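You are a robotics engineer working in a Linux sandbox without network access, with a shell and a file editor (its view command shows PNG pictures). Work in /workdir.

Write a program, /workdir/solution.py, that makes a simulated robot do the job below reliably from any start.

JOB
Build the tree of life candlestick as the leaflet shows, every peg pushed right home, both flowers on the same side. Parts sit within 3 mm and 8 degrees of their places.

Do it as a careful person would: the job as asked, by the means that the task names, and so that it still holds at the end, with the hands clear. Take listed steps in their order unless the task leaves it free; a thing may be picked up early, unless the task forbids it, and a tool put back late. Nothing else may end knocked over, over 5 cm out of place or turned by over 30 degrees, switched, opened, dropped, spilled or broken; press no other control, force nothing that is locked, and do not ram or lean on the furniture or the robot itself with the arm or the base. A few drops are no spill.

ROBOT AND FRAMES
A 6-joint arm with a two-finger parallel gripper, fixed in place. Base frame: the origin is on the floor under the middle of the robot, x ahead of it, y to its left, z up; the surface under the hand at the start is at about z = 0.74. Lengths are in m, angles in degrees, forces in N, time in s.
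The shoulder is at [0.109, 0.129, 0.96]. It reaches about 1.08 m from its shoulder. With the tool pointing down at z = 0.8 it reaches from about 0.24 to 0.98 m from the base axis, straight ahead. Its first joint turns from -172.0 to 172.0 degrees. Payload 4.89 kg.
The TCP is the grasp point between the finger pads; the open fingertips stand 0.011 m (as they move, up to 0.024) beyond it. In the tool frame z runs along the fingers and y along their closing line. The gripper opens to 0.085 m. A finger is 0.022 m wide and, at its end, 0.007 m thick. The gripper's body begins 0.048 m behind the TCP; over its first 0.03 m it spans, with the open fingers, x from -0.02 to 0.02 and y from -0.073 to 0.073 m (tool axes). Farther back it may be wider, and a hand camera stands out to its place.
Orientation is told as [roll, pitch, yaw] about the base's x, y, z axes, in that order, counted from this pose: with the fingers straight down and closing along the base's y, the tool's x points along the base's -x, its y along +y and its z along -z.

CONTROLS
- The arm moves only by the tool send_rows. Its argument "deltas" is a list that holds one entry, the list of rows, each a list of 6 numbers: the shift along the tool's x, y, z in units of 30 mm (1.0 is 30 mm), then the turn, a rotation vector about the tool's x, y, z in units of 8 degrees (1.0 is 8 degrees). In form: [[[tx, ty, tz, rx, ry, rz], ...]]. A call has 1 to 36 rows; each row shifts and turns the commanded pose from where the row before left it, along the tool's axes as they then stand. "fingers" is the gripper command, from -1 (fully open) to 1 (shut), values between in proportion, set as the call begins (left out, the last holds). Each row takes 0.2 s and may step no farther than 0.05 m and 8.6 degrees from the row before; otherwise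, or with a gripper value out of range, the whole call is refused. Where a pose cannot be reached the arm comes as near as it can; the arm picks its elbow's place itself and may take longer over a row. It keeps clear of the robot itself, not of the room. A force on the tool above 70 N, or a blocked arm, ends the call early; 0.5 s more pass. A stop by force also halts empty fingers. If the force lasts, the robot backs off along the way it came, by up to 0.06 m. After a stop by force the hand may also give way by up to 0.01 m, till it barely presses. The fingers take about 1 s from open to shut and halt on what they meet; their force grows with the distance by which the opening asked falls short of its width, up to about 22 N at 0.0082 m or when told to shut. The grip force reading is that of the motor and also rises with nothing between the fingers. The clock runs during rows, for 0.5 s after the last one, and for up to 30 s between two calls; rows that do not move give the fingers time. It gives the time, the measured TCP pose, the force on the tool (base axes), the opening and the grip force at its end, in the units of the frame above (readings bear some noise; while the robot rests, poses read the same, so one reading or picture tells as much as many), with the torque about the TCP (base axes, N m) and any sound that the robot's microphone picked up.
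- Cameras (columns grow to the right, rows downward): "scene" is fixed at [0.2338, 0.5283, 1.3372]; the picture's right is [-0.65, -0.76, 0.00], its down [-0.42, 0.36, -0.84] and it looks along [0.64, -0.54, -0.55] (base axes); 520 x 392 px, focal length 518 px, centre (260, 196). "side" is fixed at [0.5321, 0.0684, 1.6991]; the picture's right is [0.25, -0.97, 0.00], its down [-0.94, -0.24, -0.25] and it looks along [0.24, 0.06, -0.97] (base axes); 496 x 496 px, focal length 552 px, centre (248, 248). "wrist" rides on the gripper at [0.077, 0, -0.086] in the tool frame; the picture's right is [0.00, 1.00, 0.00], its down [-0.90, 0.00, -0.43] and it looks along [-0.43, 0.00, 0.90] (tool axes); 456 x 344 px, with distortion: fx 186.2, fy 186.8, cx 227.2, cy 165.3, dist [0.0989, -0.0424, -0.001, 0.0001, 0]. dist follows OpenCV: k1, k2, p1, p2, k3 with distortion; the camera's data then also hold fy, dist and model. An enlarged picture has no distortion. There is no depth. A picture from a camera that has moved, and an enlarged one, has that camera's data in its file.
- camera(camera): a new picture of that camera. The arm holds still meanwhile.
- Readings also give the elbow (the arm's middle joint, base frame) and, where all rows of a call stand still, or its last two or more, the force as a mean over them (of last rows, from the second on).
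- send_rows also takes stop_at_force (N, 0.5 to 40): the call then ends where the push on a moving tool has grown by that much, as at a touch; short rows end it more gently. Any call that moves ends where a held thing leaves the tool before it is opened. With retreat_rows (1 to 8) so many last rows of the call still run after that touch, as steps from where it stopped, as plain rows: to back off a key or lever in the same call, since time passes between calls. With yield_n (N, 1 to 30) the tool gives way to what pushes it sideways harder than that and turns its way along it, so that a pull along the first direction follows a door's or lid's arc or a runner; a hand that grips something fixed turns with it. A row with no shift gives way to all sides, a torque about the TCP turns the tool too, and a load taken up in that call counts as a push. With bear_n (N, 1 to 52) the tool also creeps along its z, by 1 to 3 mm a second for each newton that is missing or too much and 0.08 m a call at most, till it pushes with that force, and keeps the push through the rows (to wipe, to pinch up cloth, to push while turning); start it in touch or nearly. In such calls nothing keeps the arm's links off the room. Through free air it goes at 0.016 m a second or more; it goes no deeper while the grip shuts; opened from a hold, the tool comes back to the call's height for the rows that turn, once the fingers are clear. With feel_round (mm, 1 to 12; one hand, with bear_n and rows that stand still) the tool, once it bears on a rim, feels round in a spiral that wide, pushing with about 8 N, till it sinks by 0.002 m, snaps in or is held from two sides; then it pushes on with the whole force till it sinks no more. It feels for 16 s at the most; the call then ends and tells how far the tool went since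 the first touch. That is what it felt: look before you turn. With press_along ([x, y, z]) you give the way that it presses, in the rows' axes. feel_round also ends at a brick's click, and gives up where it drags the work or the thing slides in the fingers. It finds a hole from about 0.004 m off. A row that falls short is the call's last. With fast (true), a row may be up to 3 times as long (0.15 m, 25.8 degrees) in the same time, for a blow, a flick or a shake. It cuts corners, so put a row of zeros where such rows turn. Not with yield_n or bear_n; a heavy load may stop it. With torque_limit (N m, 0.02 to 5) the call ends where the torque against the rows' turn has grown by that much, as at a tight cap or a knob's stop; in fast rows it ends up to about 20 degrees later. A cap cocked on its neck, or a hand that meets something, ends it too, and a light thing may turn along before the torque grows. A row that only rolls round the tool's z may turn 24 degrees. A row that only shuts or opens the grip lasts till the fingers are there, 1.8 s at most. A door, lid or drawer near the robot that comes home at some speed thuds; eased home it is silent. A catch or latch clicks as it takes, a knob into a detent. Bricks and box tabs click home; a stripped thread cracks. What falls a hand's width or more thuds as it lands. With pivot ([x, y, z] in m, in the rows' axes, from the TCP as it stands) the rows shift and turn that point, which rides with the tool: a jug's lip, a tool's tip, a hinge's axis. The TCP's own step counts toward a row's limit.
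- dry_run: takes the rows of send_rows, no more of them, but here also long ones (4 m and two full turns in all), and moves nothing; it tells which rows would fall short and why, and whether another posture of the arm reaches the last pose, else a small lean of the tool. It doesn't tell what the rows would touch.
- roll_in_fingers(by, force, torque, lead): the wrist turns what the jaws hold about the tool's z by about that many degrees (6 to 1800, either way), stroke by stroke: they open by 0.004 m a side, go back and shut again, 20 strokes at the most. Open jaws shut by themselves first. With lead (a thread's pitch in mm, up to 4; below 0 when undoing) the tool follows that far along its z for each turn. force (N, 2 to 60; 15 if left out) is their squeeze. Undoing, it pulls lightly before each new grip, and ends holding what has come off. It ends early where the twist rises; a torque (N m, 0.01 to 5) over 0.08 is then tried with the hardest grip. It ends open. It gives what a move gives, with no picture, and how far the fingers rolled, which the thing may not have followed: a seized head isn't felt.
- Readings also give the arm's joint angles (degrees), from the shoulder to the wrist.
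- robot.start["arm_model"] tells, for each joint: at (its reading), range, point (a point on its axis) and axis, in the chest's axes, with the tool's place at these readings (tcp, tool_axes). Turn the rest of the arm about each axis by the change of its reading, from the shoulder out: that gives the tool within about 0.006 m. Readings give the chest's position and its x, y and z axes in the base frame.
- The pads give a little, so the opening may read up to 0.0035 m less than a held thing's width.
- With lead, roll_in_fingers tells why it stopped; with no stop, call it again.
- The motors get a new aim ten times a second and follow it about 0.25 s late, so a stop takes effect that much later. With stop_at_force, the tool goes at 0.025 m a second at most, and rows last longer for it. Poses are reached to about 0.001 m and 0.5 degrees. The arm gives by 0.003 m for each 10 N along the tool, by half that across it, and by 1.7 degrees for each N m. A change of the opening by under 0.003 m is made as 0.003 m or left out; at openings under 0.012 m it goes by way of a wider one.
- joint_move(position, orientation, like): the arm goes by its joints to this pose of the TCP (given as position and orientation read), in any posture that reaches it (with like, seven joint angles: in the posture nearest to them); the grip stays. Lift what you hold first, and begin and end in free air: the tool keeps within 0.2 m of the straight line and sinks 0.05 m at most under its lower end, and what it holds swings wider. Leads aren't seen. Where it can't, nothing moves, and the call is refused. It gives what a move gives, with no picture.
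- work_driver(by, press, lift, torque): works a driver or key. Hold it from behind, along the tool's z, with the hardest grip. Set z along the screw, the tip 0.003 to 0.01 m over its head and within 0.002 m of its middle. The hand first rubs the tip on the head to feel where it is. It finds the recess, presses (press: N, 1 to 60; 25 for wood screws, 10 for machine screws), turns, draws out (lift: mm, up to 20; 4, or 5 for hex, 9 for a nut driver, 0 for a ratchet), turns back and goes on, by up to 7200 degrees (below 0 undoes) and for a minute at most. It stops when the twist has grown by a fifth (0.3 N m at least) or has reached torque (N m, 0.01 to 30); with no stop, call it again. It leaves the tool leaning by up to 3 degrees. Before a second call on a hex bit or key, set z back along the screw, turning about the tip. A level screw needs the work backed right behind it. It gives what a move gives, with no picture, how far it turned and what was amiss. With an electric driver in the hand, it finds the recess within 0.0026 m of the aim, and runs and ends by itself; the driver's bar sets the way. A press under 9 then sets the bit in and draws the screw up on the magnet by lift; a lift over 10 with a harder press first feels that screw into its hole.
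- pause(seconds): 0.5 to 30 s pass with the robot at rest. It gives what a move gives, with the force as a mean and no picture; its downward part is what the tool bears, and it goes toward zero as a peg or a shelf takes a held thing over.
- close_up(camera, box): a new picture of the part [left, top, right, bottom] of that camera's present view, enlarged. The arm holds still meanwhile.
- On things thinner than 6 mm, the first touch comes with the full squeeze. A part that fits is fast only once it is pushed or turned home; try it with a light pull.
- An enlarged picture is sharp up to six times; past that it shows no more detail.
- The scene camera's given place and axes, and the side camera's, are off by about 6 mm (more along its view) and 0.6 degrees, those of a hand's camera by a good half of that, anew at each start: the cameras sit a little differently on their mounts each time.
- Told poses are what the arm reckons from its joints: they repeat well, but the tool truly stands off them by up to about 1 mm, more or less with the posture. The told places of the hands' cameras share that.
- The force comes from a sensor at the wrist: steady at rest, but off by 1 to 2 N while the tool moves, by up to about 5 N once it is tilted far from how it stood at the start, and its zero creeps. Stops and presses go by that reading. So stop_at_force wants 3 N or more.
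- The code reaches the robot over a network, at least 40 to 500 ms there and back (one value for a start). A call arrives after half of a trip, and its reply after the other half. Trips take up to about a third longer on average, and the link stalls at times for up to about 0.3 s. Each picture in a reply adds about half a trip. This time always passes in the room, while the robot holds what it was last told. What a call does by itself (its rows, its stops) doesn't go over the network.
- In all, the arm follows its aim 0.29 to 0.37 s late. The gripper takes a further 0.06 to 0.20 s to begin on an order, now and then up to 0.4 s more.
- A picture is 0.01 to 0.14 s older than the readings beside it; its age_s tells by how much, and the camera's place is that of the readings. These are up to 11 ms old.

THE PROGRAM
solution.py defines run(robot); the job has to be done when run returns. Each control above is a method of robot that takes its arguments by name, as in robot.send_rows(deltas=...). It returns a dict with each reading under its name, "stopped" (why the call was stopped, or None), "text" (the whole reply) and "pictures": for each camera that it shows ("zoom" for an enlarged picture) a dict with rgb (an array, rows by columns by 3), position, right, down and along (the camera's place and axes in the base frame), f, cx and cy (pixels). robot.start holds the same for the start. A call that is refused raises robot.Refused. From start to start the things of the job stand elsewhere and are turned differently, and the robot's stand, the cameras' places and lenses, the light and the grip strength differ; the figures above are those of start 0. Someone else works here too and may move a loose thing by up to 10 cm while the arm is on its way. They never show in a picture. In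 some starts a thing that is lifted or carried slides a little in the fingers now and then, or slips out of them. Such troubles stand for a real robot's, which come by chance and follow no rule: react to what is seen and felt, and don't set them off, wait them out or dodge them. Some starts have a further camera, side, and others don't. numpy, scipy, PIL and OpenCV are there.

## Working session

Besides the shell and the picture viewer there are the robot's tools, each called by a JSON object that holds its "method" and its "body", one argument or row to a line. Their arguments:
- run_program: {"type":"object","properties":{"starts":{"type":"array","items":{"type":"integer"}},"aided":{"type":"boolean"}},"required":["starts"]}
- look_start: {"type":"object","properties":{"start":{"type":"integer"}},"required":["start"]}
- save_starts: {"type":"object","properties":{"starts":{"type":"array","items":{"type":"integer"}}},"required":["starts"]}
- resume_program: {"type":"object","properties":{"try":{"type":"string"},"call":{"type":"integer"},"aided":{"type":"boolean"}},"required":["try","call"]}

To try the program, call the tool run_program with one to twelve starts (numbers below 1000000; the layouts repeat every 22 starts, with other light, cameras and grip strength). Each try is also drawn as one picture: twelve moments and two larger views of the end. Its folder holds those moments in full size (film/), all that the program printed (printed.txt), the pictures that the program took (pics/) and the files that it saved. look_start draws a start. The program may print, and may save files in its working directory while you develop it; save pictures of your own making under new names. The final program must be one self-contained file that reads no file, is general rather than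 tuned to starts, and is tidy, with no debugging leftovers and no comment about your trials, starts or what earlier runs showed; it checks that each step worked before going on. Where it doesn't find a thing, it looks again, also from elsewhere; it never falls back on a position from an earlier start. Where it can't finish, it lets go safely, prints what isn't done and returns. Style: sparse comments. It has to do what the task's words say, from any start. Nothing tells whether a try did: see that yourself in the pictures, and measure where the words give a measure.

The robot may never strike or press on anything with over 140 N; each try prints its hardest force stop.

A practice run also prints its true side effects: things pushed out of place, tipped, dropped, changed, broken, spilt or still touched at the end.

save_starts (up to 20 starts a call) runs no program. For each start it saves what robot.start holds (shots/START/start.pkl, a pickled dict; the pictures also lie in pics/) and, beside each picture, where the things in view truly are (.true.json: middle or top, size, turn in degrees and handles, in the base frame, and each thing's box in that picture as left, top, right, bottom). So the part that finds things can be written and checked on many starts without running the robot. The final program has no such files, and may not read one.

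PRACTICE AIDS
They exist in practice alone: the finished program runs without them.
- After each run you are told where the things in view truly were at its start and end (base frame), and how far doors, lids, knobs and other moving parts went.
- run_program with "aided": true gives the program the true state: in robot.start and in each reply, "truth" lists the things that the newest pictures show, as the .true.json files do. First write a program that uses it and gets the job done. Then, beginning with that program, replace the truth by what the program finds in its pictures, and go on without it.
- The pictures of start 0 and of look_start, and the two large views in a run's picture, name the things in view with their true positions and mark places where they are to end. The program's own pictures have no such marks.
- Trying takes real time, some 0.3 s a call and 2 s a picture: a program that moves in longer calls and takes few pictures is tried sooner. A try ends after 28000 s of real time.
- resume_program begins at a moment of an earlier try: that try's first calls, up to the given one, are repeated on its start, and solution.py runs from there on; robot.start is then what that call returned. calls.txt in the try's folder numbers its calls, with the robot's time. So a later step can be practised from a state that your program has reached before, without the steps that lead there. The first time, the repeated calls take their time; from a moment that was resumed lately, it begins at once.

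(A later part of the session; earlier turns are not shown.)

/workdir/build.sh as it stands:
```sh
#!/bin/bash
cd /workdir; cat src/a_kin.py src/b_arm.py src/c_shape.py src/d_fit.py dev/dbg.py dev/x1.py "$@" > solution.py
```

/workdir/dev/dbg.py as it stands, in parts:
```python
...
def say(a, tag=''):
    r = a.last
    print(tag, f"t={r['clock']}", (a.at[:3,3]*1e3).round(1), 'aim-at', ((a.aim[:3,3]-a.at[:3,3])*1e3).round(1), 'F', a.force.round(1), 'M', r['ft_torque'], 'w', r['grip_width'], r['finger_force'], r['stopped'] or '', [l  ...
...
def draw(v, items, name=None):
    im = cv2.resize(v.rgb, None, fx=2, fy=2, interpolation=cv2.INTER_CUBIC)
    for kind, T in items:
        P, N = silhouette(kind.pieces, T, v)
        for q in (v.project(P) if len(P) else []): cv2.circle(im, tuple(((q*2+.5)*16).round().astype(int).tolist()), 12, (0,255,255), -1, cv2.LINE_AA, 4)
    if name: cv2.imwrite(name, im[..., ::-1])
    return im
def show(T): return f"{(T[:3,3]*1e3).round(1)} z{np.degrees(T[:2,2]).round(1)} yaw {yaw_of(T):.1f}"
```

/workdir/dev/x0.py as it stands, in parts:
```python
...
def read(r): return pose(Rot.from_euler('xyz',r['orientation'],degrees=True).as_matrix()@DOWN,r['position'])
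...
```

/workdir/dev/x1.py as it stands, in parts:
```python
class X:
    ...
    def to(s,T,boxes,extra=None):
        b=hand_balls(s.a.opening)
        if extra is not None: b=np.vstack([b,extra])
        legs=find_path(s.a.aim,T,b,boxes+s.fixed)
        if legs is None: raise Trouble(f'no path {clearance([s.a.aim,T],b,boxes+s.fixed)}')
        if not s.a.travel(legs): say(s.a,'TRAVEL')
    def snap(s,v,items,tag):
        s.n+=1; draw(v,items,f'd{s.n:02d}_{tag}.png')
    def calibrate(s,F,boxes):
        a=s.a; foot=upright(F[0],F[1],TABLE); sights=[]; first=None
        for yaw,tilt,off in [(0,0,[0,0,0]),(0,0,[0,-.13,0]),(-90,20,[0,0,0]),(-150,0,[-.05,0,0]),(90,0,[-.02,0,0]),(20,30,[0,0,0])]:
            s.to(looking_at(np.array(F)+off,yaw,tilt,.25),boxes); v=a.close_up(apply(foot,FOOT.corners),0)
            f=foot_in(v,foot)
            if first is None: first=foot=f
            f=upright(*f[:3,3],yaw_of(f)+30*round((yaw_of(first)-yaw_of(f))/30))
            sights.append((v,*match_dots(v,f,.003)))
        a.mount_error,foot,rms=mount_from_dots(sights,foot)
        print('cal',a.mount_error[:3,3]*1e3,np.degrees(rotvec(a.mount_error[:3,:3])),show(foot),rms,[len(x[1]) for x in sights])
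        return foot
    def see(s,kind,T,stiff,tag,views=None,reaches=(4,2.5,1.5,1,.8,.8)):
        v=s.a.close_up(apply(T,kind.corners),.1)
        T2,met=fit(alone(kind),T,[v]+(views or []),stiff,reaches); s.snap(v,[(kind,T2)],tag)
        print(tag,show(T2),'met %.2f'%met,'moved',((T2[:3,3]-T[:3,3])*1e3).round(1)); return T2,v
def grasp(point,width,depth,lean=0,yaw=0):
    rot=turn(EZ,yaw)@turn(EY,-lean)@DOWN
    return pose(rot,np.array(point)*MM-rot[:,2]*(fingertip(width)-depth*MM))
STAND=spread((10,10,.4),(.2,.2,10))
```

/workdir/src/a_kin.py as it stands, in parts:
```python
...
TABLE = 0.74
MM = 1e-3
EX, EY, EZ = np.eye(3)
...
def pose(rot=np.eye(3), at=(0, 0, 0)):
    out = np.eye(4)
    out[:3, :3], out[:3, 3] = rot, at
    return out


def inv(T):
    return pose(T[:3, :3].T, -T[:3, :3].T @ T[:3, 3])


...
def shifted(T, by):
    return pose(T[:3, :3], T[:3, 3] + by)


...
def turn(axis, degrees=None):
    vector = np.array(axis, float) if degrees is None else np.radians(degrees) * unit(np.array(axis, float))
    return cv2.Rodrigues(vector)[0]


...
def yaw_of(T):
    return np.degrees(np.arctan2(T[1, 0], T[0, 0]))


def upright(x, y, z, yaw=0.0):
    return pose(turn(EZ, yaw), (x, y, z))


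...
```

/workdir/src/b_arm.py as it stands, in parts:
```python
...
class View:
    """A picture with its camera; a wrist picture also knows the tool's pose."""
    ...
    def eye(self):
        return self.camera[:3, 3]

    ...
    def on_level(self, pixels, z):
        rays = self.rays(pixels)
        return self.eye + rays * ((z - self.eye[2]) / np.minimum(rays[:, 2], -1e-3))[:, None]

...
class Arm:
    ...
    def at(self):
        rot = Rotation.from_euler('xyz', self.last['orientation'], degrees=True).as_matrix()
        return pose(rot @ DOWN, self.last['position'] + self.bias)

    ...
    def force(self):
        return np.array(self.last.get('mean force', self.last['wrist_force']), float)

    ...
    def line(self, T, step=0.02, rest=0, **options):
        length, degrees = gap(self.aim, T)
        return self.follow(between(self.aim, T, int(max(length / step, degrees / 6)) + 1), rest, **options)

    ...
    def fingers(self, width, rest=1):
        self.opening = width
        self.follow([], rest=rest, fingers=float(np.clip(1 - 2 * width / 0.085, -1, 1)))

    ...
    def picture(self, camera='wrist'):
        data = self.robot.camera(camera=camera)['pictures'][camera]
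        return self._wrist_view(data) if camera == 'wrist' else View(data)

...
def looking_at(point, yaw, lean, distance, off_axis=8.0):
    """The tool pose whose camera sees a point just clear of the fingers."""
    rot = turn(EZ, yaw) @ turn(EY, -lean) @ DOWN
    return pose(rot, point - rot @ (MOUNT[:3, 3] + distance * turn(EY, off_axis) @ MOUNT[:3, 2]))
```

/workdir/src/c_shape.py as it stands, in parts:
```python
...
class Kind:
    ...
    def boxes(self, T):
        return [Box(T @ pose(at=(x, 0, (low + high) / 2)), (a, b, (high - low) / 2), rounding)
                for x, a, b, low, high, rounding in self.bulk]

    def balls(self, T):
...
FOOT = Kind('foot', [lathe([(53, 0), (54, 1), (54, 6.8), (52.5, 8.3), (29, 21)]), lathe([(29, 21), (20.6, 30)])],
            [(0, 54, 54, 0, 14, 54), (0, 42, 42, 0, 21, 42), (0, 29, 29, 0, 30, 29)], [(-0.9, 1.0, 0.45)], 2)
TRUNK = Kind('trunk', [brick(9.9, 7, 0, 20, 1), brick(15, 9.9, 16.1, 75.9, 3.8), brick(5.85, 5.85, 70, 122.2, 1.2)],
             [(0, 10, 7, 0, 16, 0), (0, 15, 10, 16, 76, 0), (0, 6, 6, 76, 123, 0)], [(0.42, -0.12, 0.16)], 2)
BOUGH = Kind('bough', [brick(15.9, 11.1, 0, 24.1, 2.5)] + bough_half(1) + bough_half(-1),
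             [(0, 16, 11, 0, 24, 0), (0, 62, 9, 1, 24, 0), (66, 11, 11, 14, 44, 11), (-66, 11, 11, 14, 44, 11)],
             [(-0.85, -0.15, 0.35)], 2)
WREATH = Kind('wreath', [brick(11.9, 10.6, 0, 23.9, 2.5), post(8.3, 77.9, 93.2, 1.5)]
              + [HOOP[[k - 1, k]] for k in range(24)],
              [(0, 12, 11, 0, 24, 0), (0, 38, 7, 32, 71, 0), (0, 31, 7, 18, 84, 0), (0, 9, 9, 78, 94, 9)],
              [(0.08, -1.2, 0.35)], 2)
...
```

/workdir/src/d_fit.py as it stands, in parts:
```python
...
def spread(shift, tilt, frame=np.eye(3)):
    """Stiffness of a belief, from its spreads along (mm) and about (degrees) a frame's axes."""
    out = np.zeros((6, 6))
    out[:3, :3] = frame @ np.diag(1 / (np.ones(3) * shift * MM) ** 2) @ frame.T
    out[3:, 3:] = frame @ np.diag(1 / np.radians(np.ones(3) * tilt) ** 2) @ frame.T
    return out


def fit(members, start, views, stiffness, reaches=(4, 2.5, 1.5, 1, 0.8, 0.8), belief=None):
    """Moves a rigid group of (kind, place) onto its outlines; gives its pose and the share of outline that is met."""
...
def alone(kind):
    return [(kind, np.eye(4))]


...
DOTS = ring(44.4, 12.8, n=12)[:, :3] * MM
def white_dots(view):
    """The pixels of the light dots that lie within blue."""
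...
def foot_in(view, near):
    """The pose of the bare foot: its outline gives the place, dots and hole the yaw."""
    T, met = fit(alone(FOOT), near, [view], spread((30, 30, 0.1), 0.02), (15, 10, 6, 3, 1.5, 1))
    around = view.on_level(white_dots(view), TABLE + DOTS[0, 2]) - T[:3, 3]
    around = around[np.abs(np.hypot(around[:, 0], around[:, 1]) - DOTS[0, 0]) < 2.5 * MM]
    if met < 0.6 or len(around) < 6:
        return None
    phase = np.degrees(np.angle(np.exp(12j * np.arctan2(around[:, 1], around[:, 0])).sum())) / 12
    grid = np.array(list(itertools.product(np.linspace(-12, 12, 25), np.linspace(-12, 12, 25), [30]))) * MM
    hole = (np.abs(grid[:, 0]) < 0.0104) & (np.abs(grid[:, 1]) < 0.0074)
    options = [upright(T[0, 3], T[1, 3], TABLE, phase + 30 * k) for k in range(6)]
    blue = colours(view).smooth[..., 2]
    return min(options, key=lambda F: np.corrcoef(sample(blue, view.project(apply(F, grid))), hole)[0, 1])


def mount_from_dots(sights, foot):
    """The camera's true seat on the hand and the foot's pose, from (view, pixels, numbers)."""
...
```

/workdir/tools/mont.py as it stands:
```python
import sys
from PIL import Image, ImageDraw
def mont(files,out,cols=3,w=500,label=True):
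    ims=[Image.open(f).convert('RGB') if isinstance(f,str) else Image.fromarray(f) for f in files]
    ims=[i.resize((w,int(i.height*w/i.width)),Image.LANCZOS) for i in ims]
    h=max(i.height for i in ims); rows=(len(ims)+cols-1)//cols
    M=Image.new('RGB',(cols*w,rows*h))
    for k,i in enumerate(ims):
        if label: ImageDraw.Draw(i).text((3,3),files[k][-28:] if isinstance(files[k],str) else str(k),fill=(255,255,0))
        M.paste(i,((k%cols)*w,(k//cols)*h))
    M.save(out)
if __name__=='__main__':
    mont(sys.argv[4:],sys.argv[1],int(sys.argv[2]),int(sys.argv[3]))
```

```bash
cd /workdir && ls runs/008_start8 runs/008_start8/pics && cat runs/008_start8/printed.txt | tail -20 && cat dev/meas.py | head -40
```

```text
runs/008_start8:
calls.txt
film
film.png
pics
printed.txt
solution.py

runs/008_start8/pics:
000_scene.json
000_scene.png
000_side.json
000_side.png
000_wrist.json
000_wrist.png
002_zoom.json
002_zoom.png
Traceback (most recent call last):
  File "solution.py", line 763, in run
    foot=x.calibrate(truth(st,'foot')[0]['centre'],B)
  File "solution.py", line 747, in calibrate
    f=upright(*f[:3,3],yaw_of(f)+30*round((yaw_of(first)-yaw_of(f))/30))
               ~^^^^^^
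TypeError: 'NoneType' object is not subscriptable
import sys; sys.path.insert(0,'/workdir/tools')
from mont import mont
exec(open('/workdir/src/a_kin.py').read()+open('/workdir/src/b_arm.py').read()+open('/workdir/dev/dbg.py').read())
def load(run):
    L=pickle.load(open(f'/workdir/runs/{run}/log.pkl','rb'))
    for l in L:
        v=View.__new__(View); v.__dict__.update(l['v']); l['v']=v
    return L
L=load('006_start8')
obs=[]
for l in L[:8]:
    v=l['v']; im=v.rgb.astype(np.float32)
    blue=(im[...,2]>im[...,0]*1.3).astype(np.uint8)
    n,lab,st,ce=cv2.connectedComponentsWithStats(1-cv2.morphologyEx(blue,cv2.MORPH_CLOSE,np.ones((3,3))))
    pts=[]
    for i in range(1,n):
        if 15<st[i,4]<400 and im[lab==i][:,0].mean()>70:
            m=cv2.dilate((lab==i).astype(np.uint8),np.ones((5,5)))>0
            r=im[...,0][m]; w=np.clip((r-np.percentile(r,10))/(np.percentile(r,75)-np.percentile(r,10)),0,1)
            yy,xx=np.nonzero(m); pts.append([(xx@w)/w.sum(),(yy@w)/w.sum()])
    pts=np.array(pts); P=v.on_level(pts,.752); d=P-[.862,.034,.752]; ok=abs(np.linalg.norm(d,axis=1)-.044)<.008
    k=np.round((np.degrees(np.arctan2(d[:,1],d[:,0]))+4)/30).astype(int)%12
    obs.append((v,pts[ok],k[ok]))
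def res(x):
    D=pose(turn(x[3:6]),x[:3]); P=x[6:].reshape(12,3); out=[]
    for v,pts,k in obs: v.camera=v.told@D; out.append((v.project(P[k])-pts).ravel())
    return np.concatenate(out)
a=np.radians(np.arange(12)*30-4)
x0=np.r_[np.zeros(6),([.862,.034,.74]+np.c_[.045*np.cos(a),.045*np.sin(a),0*a+.012]).ravel()]
r=least_squares(res,x0,x_scale=1e-3);x=r.x
P=x[6:].reshape(12,3);c=P.mean(0)
D=pose(turn(x[3:6]),x[:3])
for l in L: l['v'].camera=l['v'].told@D
def rect(v,T,ur,vr,axes=(0,2),off=0,s=6):
    u=np.arange(ur[0]*s,ur[1]*s)/s; w=np.arange(vr[1]*s,vr[0]*s,-1)/s
    G=np.zeros((len(w),len(u),3))+off; G[...,axes[0]]=u[None]; G[...,axes[1]]=w[:,None]
    px=v.project(apply(T,G*MM)).astype(np.float32); im=cv2.remap(v.rgb,px[...,0],px[...,1],cv2.INTER_CUBIC)
    im=np.clip(im*1.35,0,255).astype(np.uint8); g=im.copy()
    for t in range(ur[0],ur[1]):
        if t%5==0: cv2.line(g,((t-ur[0])*s,0),((t-ur[0])*s,9999),(255,255,255) if t%10==0 else (0,0,0),1)
```

View /workdir/start0/pics/000_scene.png

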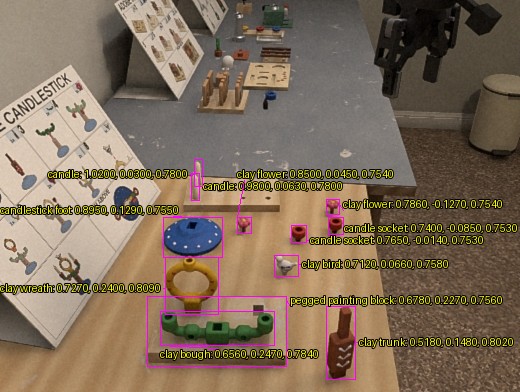

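```bash
cd /workdir && cat > dev/lib.py <<'EOF'
import sys, json, glob, os, time; sys.path.insert(0,'/workdir/tools')
from mont import mont
_src=''.join(open(f).read() for f in sorted(glob.glob('/workdir/src/[a-y]_*.py')))
exec(_src+open('/workdir/dev/dbg.py').read())
def pic(path, me=np.eye(4), width=.085):
    d=json.load(open(path.replace('.png','.json'))); d['rgb']=cv2.imread(path)[...,::-1].copy()
    if 'f' not in d: print(d.keys())
    return View(d, me, width)
def load(run):
    L=pickle.load(open(f'/workdir/runs/{run}/log.pkl','rb'))
    for l in L:
        v=View.__new__(View); v.__dict__.update(l['v']); l['v']=v
    return L
EOF
cat runs/008_start8/pics/002_zoom.json; python3 - <<'EOF'
exec(open('/workdir/dev/lib.py').read())
v=pic('runs/008_start8/pics/002_zoom.png')
near=upright(.862,.034,TABLE)
T, met = fit(alone(FOOT), near, [v], spread((30, 30, 0.1), 0.02), (15, 10, 6, 3, 1.5, 1))
print(show(T),met,len(white_dots(v)))
around = v.on_level(white_dots(v), TABLE + DOTS[0, 2]) - T[:3, 3]; print(np.hypot(*around[:,:2].T))
draw(v,[(FOOT,T)],'view/a.png')
EOF
```

```text
{"position": [0.7863, 0.0338, 0.9927], "right": [0.0004, 1.0, 0.0004], "down": [0.9027, -0.0005, 0.4302], "along": [0.4302, 0.0002, -0.9027], "f": 799.8, "cx": 230.9, "cy": 303.0, "age_s": 0.045}[861.4  37.8 740. ] z[ 0. -0.] yaw -0.0 0.42727272727272725 12
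[0.0448 0.045  0.0444 0.0444 0.0438 0.0441 0.0434 0.0436 0.0427 0.0431 0.0428 0.0429]
```

View /workdir/view/a.png

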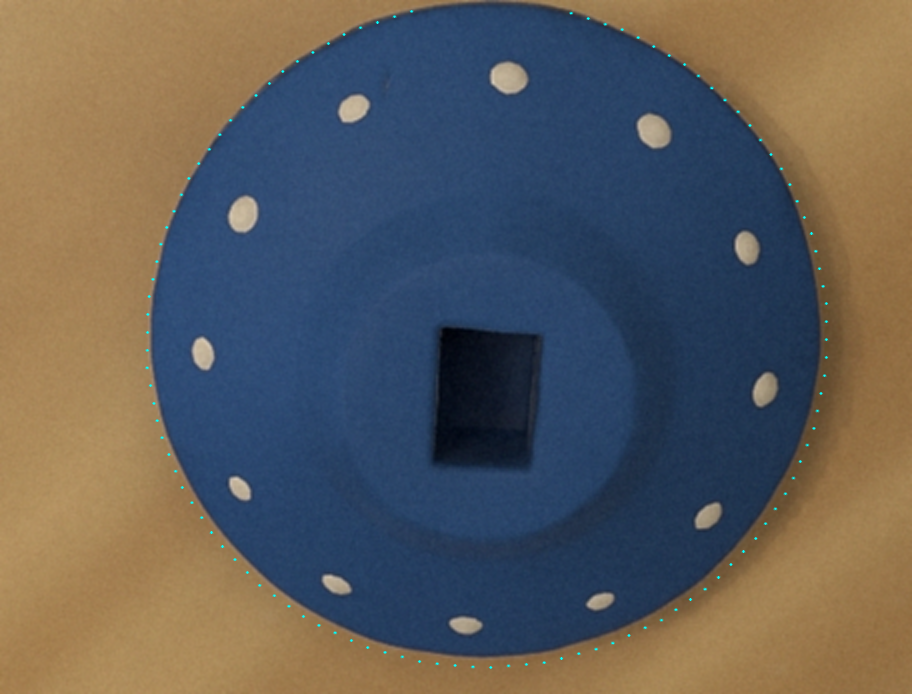

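```bash
cd /workdir && python3 - <<'EOF'
s=open('src/d_fit.py').read()
s=s.replace("spread((30, 30, 0.1), 0.02), (15, 10, 6, 3, 1.5, 1))","spread((30, 30, 4), 0.02), (15, 10, 6, 3, 1.5, 1))")
s=s.replace("view.on_level(white_dots(view), TABLE + DOTS[0, 2])","view.on_level(white_dots(view), T[2, 3] + DOTS[0, 2])")
s=s.replace("upright(T[0, 3], T[1, 3], TABLE, phase + 30 * k)","upright(*T[:3, 3], phase + 30 * k)")
open('src/d_fit.py','w').write(s)
s=open('dev/x1.py').read()
s=s.replace("a.mount_error,foot,rms=mount_from_dots(sights,foot)","a.mount_error,foot,rms=mount_from_dots(sights,upright(*foot[:2,3],TABLE,yaw_of(foot)))")
open('dev/x1.py','w').write(s)
EOF
./build.sh dev/e1.py
```

```text
(no output)
```

{"method": "run_program", "body": {
  "starts": [8],
  "aided": true
}}

```text
start 8: the program ran to its end; ended at 92 s after 52 calls; force stops 0; side effects: none; picture: runs/009_start8/film.png
truly, at the start (base frame, m): candlestick foot middle [0.862, 0.034, 0.755], turned -4.0 degrees; clay trunk middle [0.787, -0.132, 0.802], turned 59.0 degrees; clay bough middle [0.614, 0.088, 0.784], turned 40.0 degrees; clay wreath middle [0.683, 0.071, 0.809], turned 40.0 degrees; clay bird middle [0.7, -0.096, 0.758], turned 179.0 degrees; candle socket middle [0.776, 0.149, 0.753], turned -10.0 degrees; candle middle [0.983, -0.07, 0.78], turned -52.0 degrees; clay flower middle [0.757, -0.197, 0.754], turned 145.0 degrees; candle socket middle [0.707, -0.224, 0.753], turned 66.0 degrees; candle middle [1.015, -0.111, 0.78], turned -52.0 degrees; clay flower middle [0.828, -0.232, 0.754], turned -112.0 degrees; pegged painting block middle [0.633, 0.065, 0.756], turned -50.0 degrees; incense packet middle [0.477, 0.117, 0.749], turned 41.0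 degrees; clay ash dish middle [0.552, 0.191, 0.748], turned -45.0 degrees; brown mailer right inner wall middle [0.427, 0.216, 0.741], turned to 0.0 degrees (shut 90.0, open 0.0); brown mailer right wall top middle [0.403, 0.241, 0.741], turned to 0.0 degrees (shut 90.0, open 0.0)
truly, at the end (base frame, m): candlestick foot middle [0.862, 0.034, 0.755], turned -4.0 degrees; clay trunk middle [0.862, 0.035, 0.814], turned -3.0 degrees; clay bough middle [0.614, 0.088, 0.784], turned 40.0 degrees; clay wreath middle [0.683, 0.071, 0.809], turned 40.0 degrees; clay bird middle [0.7, -0.096, 0.758], turned 179.0 degrees; candle socket middle [0.776, 0.149, 0.753], turned -10.0 degrees; candle middle [0.983, -0.07, 0.78], turned -52.0 degrees; clay flower middle [0.757, -0.197, 0.754], turned 145.0 degrees; candle socket middle [0.707, -0.224, 0.753], turned 66.0 degrees; candle middle [1.015, -0.111, 0.78], turned -52.0 degrees; clay flower middle [0.828, -0.232, 0.754], turned -112.0 degrees; candlestick leaflet middle [1.03, 0.16, 0.873], turned -49.0 degrees; drilled painting block middle [0.942, -0.135, 0.749], turned -52.0 degrees; pegged painting block middle [0.633, 0.065, 0.756], turned -50.0 degrees; clay ash dish middle [0.552, 0.191, 0.748], turned -45.0 degrees; incense packet middle [0.477, 0.117, 0.749], turned 41.0 degrees
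truly, parts that move: brown mailer right inner wall turns from 90 (shut) to 0 (open) degrees: 0 at the start, 0 to 0 on the way, 0 at the end; brown mailer right wall top turns from 90 (shut) to 0 (open) degrees: 0 at the start, 0 to 0 on the way, 0 at the end
9  0.1 32.7] z[ 0.5 -0. ] yaw -0.9
over t=54.3 [860.1  35.6 847.8] aim-at [-0.2 -0.8  0.4] F [-0.  -0.1 -0.5] M [-0.03, 0.0, 0.0] w 0.0201 23.5  
down t=55.9 [860.4  35.4 845.2] aim-at [-0.5 -0.6  1. ] F [-0.1  0.1 -0.3] M [-0.02, -0.03, 0.0] w 0.0201 23.8  
down t=57.5 [859.9  35.4 843.5] aim-at [-0.  -0.6  0.7] F [-0.7 -0.   0.5] M [-0.01, 0.06, 0.0] w 0.0201 23.3  
down t=59.2 [859.5  35.5 843. ] aim-at [ 0.4 -0.7 -0.8] F [-2.2 -0.1  3.3] M [-0.01, 0.1, -0.01] w 0.0201 23.8  
down t=60.8 [859.6  35.4 839.5] aim-at [ 0.3 -0.6  0.7] F [-0.7 -0.4  0.1] M [0.01, 0.05, 0.0] w 0.0201 23.8  
down t=62.5 [859.3  35.5 837.3] aim-at [ 0.6 -0.7  0.9] F [-0.1 -0.3 -0.2] M [-0.05, 0.02, 0.0] w 0.0201 23.4  
down t=64.1 [859.4  35.3 834.7] aim-at [ 0.5 -0.5  1.5] F [ 0.1 -0.2 -0.3] M [0.03, 0.01, 0.0] w 0.0201 23.3  
down t=65.8 [859.3  35.4 833.4] aim-at [ 0.6 -0.6  0.8] F [-0.  -0.2 -0.2] M [0.07, 0.06, 0.0] w 0.0201 23.9  
down t=67.4 [859.3  35.4 831.2] aim-at [ 0.6 -0.6  1. ] F [-0.1 -0.1 -0.4] M [-0.01, 0.0, 0.0] w 0.0201 23.8  
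down t=69.0 [859.3  35.5 829. ] aim-at [ 0.6 -0.7  1.2] F [-0.3 -0.  -0.3] M [-0.01, 0.02, 0.01] w 0.0201 24.0  
down t=70.6 [859.3  35.5 827.2] aim-at [ 0.6 -0.7  1. ] F [-0.   0.1 -0.1] M [-0.07, 0.0, 0.02] w 0.0201 23.7  
down t=72.3 [859.3  35.5 827.1] aim-at [ 0.6 -0.7 -0.9] F [-0.4  0.3  3.6] M [-0.06, 0.1, 0.01] w 0.0201 23.5  
down t=74.0 [859.4  35.5 827.1] aim-at [ 0.5 -0.7 -2.9] F [-1.   0.4  7.1] M [-0.11, 0.14, 0.0] w 0.0201 23.7  
in [863.8  35.3 755.2] z[-1.9 -0.2] yaw -2.7 met 0.79 moved [ 2.6 -0.1  2.7]
in foot [ 2.3  0.3 15.7] z[-1.9 -0.3] yaw 0.3
up t=76.4 [858.5  35.2 827.3] aim-at [ 0.6 -0.1  0.9] F [1.4 0.2 1. ] M [-0.04, -0.06, -0.01] w 0.0201 23.4  
up t=78.4 [858.6  35.2 827.9] aim-at [ 0.5 -0.1  1.3] F [ 0.5  0.1 -0.4] M [-0.03, 0.02, 0.01] w 0.0201 23.8  
up t=80.2 [858.4  35.1 829.2] aim-at [0.7 0.  1. ] F [ 0.   0.1 -0.5] M [-0.01, -0.04, 0.0] w 0.0201 23.6  
up t=82.0 [858.4  35.1 830.2] aim-at [0.7 0.  1. ] F [-0.   0.1 -0.5] M [0.0, 0.0, 0.01] w 0.0201 24.2  
down t=83.9 [858.4  35.  829.5] aim-at [0.7 0.1 0.7] F [-0.   0.1 -0.5] M [-0.02, 0.0, 0.01] w 0.0201 24.1  
down t=85.7 [858.4  35.2 828.3] aim-at [ 0.7 -0.1  0.9] F [ 0.2  0.1 -0.4] M [0.04, 0.09, 0.0] w 0.0201 23.9  
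down t=87.6 [858.3  35.3 827.3] aim-at [ 0.8 -0.2  0.9] F [0.2 0.  0.2] M [-0.01, 0.01, 0.0] w 0.0201 23.9  
done [861.7  35.5 752.7] z[-0.7 -0. ] yaw -2.6 met 1.00 moved [-2.1  0.2 -2.5]
in foot [ 0.2  0.4 13.2] z[-0.8 -0.1] yaw 0.3
```

```bash
cd /workdir && head -14 runs/009_start8/printed.txt; python3 tools/mont.py view/a.png 3 520 runs/009_start8/d*.png
```

```text
cal [-2.6493  1.4374 -3.6716] [ 0.0377 -0.0118 -0.1235] [861.2  34.8 740.1] z[0. 0.] yaw -3.7 0.1359903909692349 [12, 12, 9, 12, 12, 7]
trunk [ 786.5 -131.1  740. ] z[-0.1 -0.1] yaw 58.9 met 1.00 moved [-0.5  0.9 -0. ]
trunk [ 786.1 -131.5  739.6] z[-0.1 -0.3] yaw 59.0 met 1.00 moved [-0.4 -0.3 -0.4]
trunk [ 786.  -131.1  739.6] z[-0.1 -0.3] yaw 58.8 met 0.87 moved [-0.1  0.4 -0. ]
rel [ 0.6 -0.5 -0.6] z[0.1 0.1] yaw -0.0
grip t=42.8 [ 785.2 -131.8  814.5] aim-at [ 0.8 -0.1 -0. ] F [0.3 0.  2.9] M [-0.06, 0.03, 0.01] w 0.0201 23.3  
gripped [ 785.4 -130.8  739.8] z[0.6 0.2] yaw 58.8 met 0.90 moved [-0.6  0.3  0.2]
rel [ 0.5  0.3 -0.5] z[ 0.9 -0.2] yaw -0.0
lift t=45.7 [ 785.6 -132.   874.1] aim-at [0.4 0.  0.4] F [-0.2  0.2 -0.6] M [0.01, 0.02, -0.02] w 0.0201 23.6  
held [ 786.  -130.9  799.2] z[0.7 0.4] yaw 58.7 met 0.86 moved [ 0.5 -0.1 -0. ]
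rel [ 0.4  0.3 -0.3] z[ 1.1 -0.3] yaw -0.1
foot [861.2  35.1 739.7] z[0. 0.] yaw -3.9 0.89
9 [-0.0059 -0.1363 -0.0075]
rel [ 0.5  0.2 -0.3] z[ 1.3 -0.1] yaw -0.2 1.0 in foot [-0.1 -0.2 35.8] z[-0.2  0.2] yaw 0.1
```

View /workdir/view/a.png

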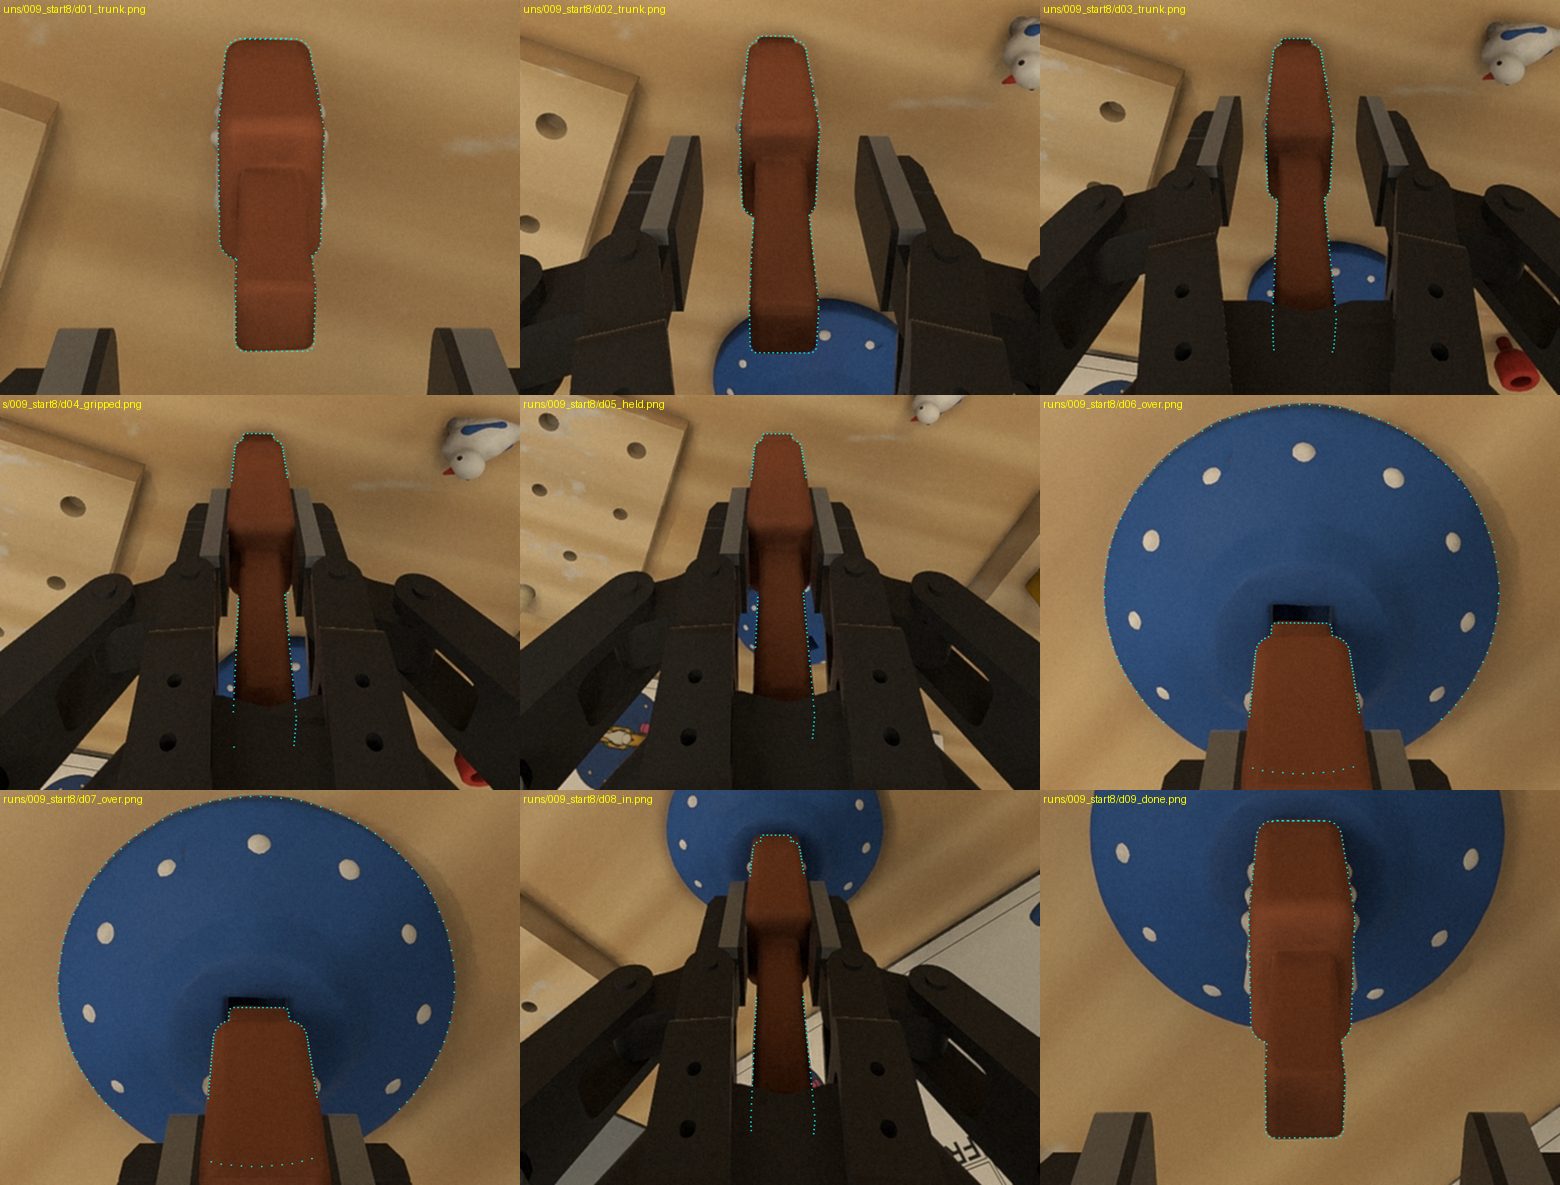

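```bash
cd /workdir && tail -3 runs/009_start8/calls.txt; cat >> dev/x1.py <<'EOF'
def resumed(robot, me=([-2.65,1.8,-3.65],[.1,-.01,-.1])):
    st=pickle.load(open('/workdir/shots/8/start.pkl','rb'))
    class R:
        def __getattr__(s,k): return getattr(robot,k)
    r=R(); now=robot.send_rows(deltas=[[[0]*6]]); pic=robot.camera(camera='wrist'); r.start=dict(now,pictures=pic['pictures'])
    x=X(r,None); x.a.mount_error=pose(turn(np.radians(me[1])),np.array(me[0])*MM); x.a.opening=now['grip_width']
    return x
def pick(x,kind,T,G,B,opening,tag,stiff=STAND,lift=.05):
    a=x.a; a.fingers(opening); back=-(T@G)[:3,2]
    x.to(shifted(T@G,.07*back),B); T,v=x.see(kind,T,stiff,tag)
    a.line(shifted(T@G,.03*back),rest=1); T,v=x.see(kind,T,stiff,tag,[v])
    a.line(a.aim@inv(v.tool)@T@G,rest=1); T,v=x.see(kind,T,stiff,tag); print('rel',show(G@inv(v.tool)@T))
    a.fingers(0,rest=2); say(a,'grip'); T,v=x.see(kind,T,spread(.7,1.5),'gripped'); H=inv(v.tool)@T; print('rel',show(G@H))
    a.line(shifted(a.aim,lift*EZ),step=.01,rest=3); say(a,'lift');T,v=x.see(kind,a.at@H,spread(.7,1.5),'held'); H=inv(v.tool)@T; print('rel',show(G@H))
    return H
EOF
cat > dev/e2.py <<'EOF'
def run(robot):
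    x=resumed(robot); a=x.a
    foot=upright(.8612,.0349,.74,-3.7); trunk=upright(.8617,.0355,.7527,-2.8)
    bough=upright(.614,.088,.762,40); wreath=upright(.683,.071,.762,40)
    B=FOOT.boxes(foot)+TRUNK.boxes(trunk)+WREATH.boxes(wreath)
    G=grasp((0,0,12),.022,9)
    H=pick(x,BOUGH,bough,G,B+BOUGH.boxes(bough),.04,'bough',spread((10,10,2),(.3,.3,10)))
    goal=trunk@pose(at=(0,0,.076))
    x.to(shifted(goal@inv(H),.065*EZ+.035*trunk[:3,1]),B,BOUGH.balls(H))
    trunk,v=x.see(TRUNK,trunk,spread((1,1,.3),(1,1,2)),'trunk')
    T,v=x.see(BOUGH,v.tool@H,spread(.7,1.5),'held'); H=inv(v.tool)@T; print('rel',show(G@H))
    for k in range(2):
        a.line(trunk@pose(at=(0,0,.128))@inv(H)@inv(v.tool)@a.aim,rest=3); say(a,'over')
        v=a.picture(); x.snap(v,[(BOUGH,v.tool@H),(TRUNK,trunk)],'over'); print('in trunk',show(inv(trunk)@v.tool@H))
    for k in range(30):
        a.line(shifted(a.aim,(-.002 if k<7 or k>14 else -.004)*EZ),rest=2); say(a,'down')
        if a.force[2]>7: break
    v=a.picture(); x.snap(v,[(BOUGH,v.tool@H),(TRUNK,trunk)],'in'); print('in trunk',show(inv(trunk)@v.tool@H))
    a.line(shifted(a.aim,.003*EZ),rest=3); say(a,'up')
    a.fingers(.04,rest=2); a.line(shifted(a.aim,.11*EZ)); T,v=x.see(BOUGH,goal,spread(3,2),'done'); print('in trunk',show(inv(trunk)@T))
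    x.to(looking_at(goal[:3,3],60,50,.2),B+BOUGH.boxes(T));T,v=x.see(BOUGH,T,spread(3,2),'done',[v]); print('in trunk',show(inv(trunk)@T))
    trunk,v=x.see(TRUNK,trunk,spread((1,1,1),(1,1,2)),'trunk')
EOF
./build.sh dev/e2.py
```

```text
50 89.4 s send_rows
51 91.5 s send_rows
52 91.8 s close_up
```

{"method": "resume_program", "body": {
  "try": "009_start8",
  "call": 52
}}

```text
start 8: the program ran to its end; ended at 166 s after 48 calls; force stops 0; side effects: none; picture: runs/010_start8/film.png
truly, at the start (base frame, m): candlestick foot middle [0.862, 0.034, 0.755], turned -4.0 degrees; clay trunk middle [0.787, -0.132, 0.802], turned 59.0 degrees; clay bough middle [0.614, 0.088, 0.784], turned 40.0 degrees; clay wreath middle [0.683, 0.071, 0.809], turned 40.0 degrees; clay bird middle [0.7, -0.096, 0.758], turned 179.0 degrees; candle socket middle [0.776, 0.149, 0.753], turned -10.0 degrees; candle middle [0.983, -0.07, 0.78], turned -52.0 degrees; clay flower middle [0.757, -0.197, 0.754], turned 145.0 degrees; candle socket middle [0.707, -0.224, 0.753], turned 66.0 degrees; candle middle [1.015, -0.111, 0.78], turned -52.0 degrees; clay flower middle [0.828, -0.232, 0.754], turned -112.0 degrees; pegged painting block middle [0.633, 0.065, 0.756], turned -50.0 degrees; incense packet middle [0.477, 0.117, 0.749], turned 41.0 degrees; clay ash dish middle [0.552, 0.191, 0.748], turned -45.0 degrees; brown mailer right inner wall middle [0.427, 0.216, 0.741], turned to 0.0 degrees (shut 90.0, open 0.0); brown mailer right wall top middle [0.403, 0.241, 0.741], turned to 0.0 degrees (shut 90.0, open 0.0)
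truly, at the end (base frame, m): candlestick foot middle [0.862, 0.034, 0.755], turned -4.0 degrees; clay trunk middle [0.862, 0.035, 0.814], turned -3.0 degrees; clay bough middle [0.862, 0.035, 0.852], turned -4.0 degrees; clay wreath middle [0.684, 0.07, 0.809], turned 45.0 degrees; clay bird middle [0.7, -0.096, 0.758], turned 179.0 degrees; candle socket middle [0.776, 0.149, 0.753], turned -10.0 degrees; candle middle [0.983, -0.07, 0.78], turned -52.0 degrees; clay flower middle [0.757, -0.197, 0.754], turned 145.0 degrees; candle socket middle [0.707, -0.224, 0.753], turned 66.0 degrees; candle middle [1.015, -0.111, 0.78], turned -52.0 degrees; clay flower middle [0.828, -0.232, 0.754], turned -112.0 degrees; drilled painting block middle [0.942, -0.135, 0.749], turned -52.0 degrees; pegged painting block middle [0.633, 0.065, 0.756], turned -50.0 degrees; candlestick leaflet middle [1.03, 0.16, 0.873], turned -49.0 degrees; clay ash dish middle [0.552, 0.191, 0.748], turned -45.0 degrees
truly, parts that move: brown mailer right inner wall turns from 90 (shut) to 0 (open) degrees: 0 at the start, 0 to 0 on the way, 0 at the end; brown mailer right wall top turns from 90 (shut) to 0 (open) degrees: 0 at the start, 0 to 0 on the way, 0 at the end
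02. ] aim-at [ 0.5 -0.4 -0. ] F [ 0.1 -0.  -0.8] M [-0.05, 0.02, 0.01] w 0.0221 23.6  
down t=126.1 [859.6  35.3 899.5] aim-at [ 0.5 -0.3  0.5] F [ 0.   0.1 -0.6] M [-0.04, 0.01, 0.01] w 0.0221 24.1  
down t=127.7 [859.6  35.3 897.6] aim-at [ 0.5 -0.3  0.4] F [-0.2  0.2 -0.6] M [-0.01, -0.05, 0.0] w 0.0221 23.8  
down t=129.4 [859.8  35.2 895.6] aim-at [ 0.3 -0.2  0.4] F [ 0.   0.2 -0.5] M [-0.02, -0.02, 0.01] w 0.0221 23.8  
down t=131.0 [859.8  35.2 893.7] aim-at [ 0.3 -0.2  0.3] F [ 0.1  0.1 -0.6] M [-0.03, 0.02, 0.01] w 0.0221 23.4  
down t=132.6 [860.   35.3 889.7] aim-at [ 0.1 -0.3  0.3] F [ 0.1 -0.1 -0.6] M [0.02, 0.01, 0.0] w 0.0221 23.4  
down t=134.2 [860.1  35.5 885.3] aim-at [ 0.  -0.5  0.7] F [ 0.2 -0.  -0.4] M [0.0, 0.01, 0.02] w 0.0221 23.8  
down t=135.8 [860.   35.4 882. ] aim-at [ 0.1 -0.4 -0. ] F [ 0.  -0.2 -0.6] M [-0.02, -0.01, 0.02] w 0.0221 23.7  
down t=137.5 [859.9  35.5 877.7] aim-at [ 0.2 -0.5  0.3] F [ 0.1 -0.  -0.8] M [-0.03, -0.05, 0.01] w 0.0221 24.2  
down t=139.1 [860.2  35.5 873.4] aim-at [-0.1 -0.5  0.6] F [ 0.1 -0.  -0.6] M [0.03, -0.02, 0.02] w 0.0221 23.4  
down t=140.8 [860.   35.3 869.7] aim-at [ 0.1 -0.3  0.3] F [ 0.1  0.  -0.6] M [-0.03, 0.0, 0.01] w 0.0221 23.9  
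down t=142.4 [860.2  35.3 865.8] aim-at [-0.1 -0.3  0.2] F [ 0.  -0.1 -0.4] M [0.01, 0.03, 0.0] w 0.0221 23.7  
down t=144.1 [860.4  35.5 861.6] aim-at [-0.3 -0.5  0.4] F [-0.2  0.  -0.6] M [0.01, -0.01, 0.01] w 0.0221 24.1  
down t=145.7 [860.3  35.7 859.4] aim-at [-0.2 -0.7  0.6] F [ 0.   0.  -0.7] M [0.03, 0.04, 0.0] w 0.0221 23.7  
down t=147.3 [860.3  35.5 857.7] aim-at [-0.2 -0.5  0.3] F [-0.1  0.1 -0.7] M [0.05, -0.03, 0.01] w 0.0221 23.6  
down t=149.0 [860.4  35.5 857.3] aim-at [-0.3 -0.5 -1.3] F [-0.6  0.1  2.5] M [-0.04, 0.03, 0.0] w 0.0221 23.9  
down t=150.6 [860.5  35.5 857.2] aim-at [-0.4 -0.5 -3.2] F [-1.   0.1  5.3] M [-0.02, 0.08, 0.01] w 0.0221 23.7  
down t=152.2 [860.7  35.5 857.2] aim-at [-0.6 -0.5 -5.2] F [-1.8  0.2  8.9] M [0.03, 0.11, 0.01] w 0.0221 24.2  
in trunk [-0.3  0.1 77.5] z[-0.   0.2] yaw 0.0
up t=154.6 [860.2  35.7 857.5] aim-at [-0.1 -0.6 -2.6] F [0.  0.2 4. ] M [0.0, -0.01, 0.0] w 0.0221 23.7  
done [861.2  35.4 830. ] z[-0.1  0.3] yaw -3.4 met 1.00 moved [-0.5 -0.1  1.3]
in trunk [-0.1 -0.1 77.3] z[0.3 0.2] yaw 0.0
done [861.2  35.4 829.8] z[-0.2  0.3] yaw -3.4 met 0.91 moved [ 0.   0.  -0.1]
in trunk [-0.  -0.1 77.2] z[0.3 0.2] yaw -0.0
trunk [861.9  36.9 751.8] z[-0.3 -0.7] yaw -3.9 met 0.62 moved [ 0.   1.7 -0.8]
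```

```bash
cd /workdir && head -22 runs/010_start8/printed.txt; python3 tools/mont.py view/a.png 4 400 runs/010_start8/d*.png; tail -1 runs/010_start8/calls.txt
```

```text
bough [612.6  88.  762.4] z[0.  0.1] yaw 40.5 met 0.99 moved [-1.4  0.   0.4]
bough [612.8  88.2 762.2] z[0.1 0.2] yaw 40.5 met 1.00 moved [ 0.1  0.2 -0.2]
bough [612.4  87.9 762.3] z[0.1 0.2] yaw 40.5 met 0.93 moved [-0.4 -0.3  0.1]
rel [-0.1  0.2 -0.1] z[-0.1 -0.1] yaw 0.1
grip t=105.7 [612.5  88.2 789.6] aim-at [ 1.   0.5 -1.2] F [-0.3  0.1  0.3] M [0.01, -0.03, 0.01] w 0.0221 23.9  
gripped [612.6  87.9 762.4] z[0.2 0.2] yaw 41.0 met 0.94 moved [ 0.3 -0.   0.1]
rel [-0.   0.1 -0.1] z[ 0.  -0.2] yaw 0.1
lift t=109.2 [612.6  88.  839. ] aim-at [ 0.9  0.7 -0.6] F [-0.  -0.2 -0.9] M [0.0, 0.03, -0.03] w 0.0221 23.7  
held [612.8  88.1 811.6] z[0.1 0.2] yaw 41.1 met 0.94 moved [ 0.3  0.2 -0.2]
rel [ 0.   0.1 -0.1] z[-0.1 -0.1] yaw 0.2
trunk [861.9  35.3 752.6] z[-0.5  0.1] yaw -3.4 met 0.82 moved [ 0.2 -0.2 -0.1]
held [863.5  70.4 893.5] z[0.2 0.3] yaw -2.6 met 0.96 moved [ 0.  -0.1  0. ]
rel [ 0.1  0.  -0.1] z[-0.1  0. ] yaw 0.2
over t=116.6 [861.2  36.4 908.1] aim-at [-0.7 -0.8  0. ] F [-0.1  0.  -0.7] M [0.0, -0.01, 0.0] w 0.0221 24.2  
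in trunk [  0.4   0.5 128.2] z[-0.1  0.1] yaw -0.0
over t=119.0 [860.   35.3 907.9] aim-at [ 0.1 -0.2  0. ] F [ 0.1  0.2 -0.5] M [-0.04, 0.07, 0.0] w 0.0221 23.8  
in trunk [ -0.8  -0.4 127.9] z[-0.1  0.2] yaw -0.0
down t=121.2 [859.8  35.1 905.4] aim-at [ 0.3 -0.1  0.6] F [ 0.1  0.2 -0.7] M [-0.08, 0.04, 0.0] w 0.0221 23.3  
down t=122.8 [859.8  35.2 903.5] aim-at [ 0.3 -0.2  0.5] F [ 0.2  0.  -0.6] M [0.0, 0.0, 0.0] w 0.0221 23.6  
down t=124.5 [859.6  35.4 902. ] aim-at [ 0.5 -0.4 -0. ] F [ 0.1 -0.  -0.8] M [-0.05, 0.02, 0.01] w 0.0221 23.6  
down t=126.1 [859.6  35.3 899.5] aim-at [ 0.5 -0.3  0.5] F [ 0.   0.1 -0.6] M [-0.04, 0.01, 0.01] w 0.0221 24.1  
down t=127.7 [859.6  35.3 897.6] aim-at [ 0.5 -0.3  0.4] F [-0.2  0.2 -0.6] M [-0.01, -0.05, 0.0] w 0.0221 23.8  
100 165.8 s close_up
```

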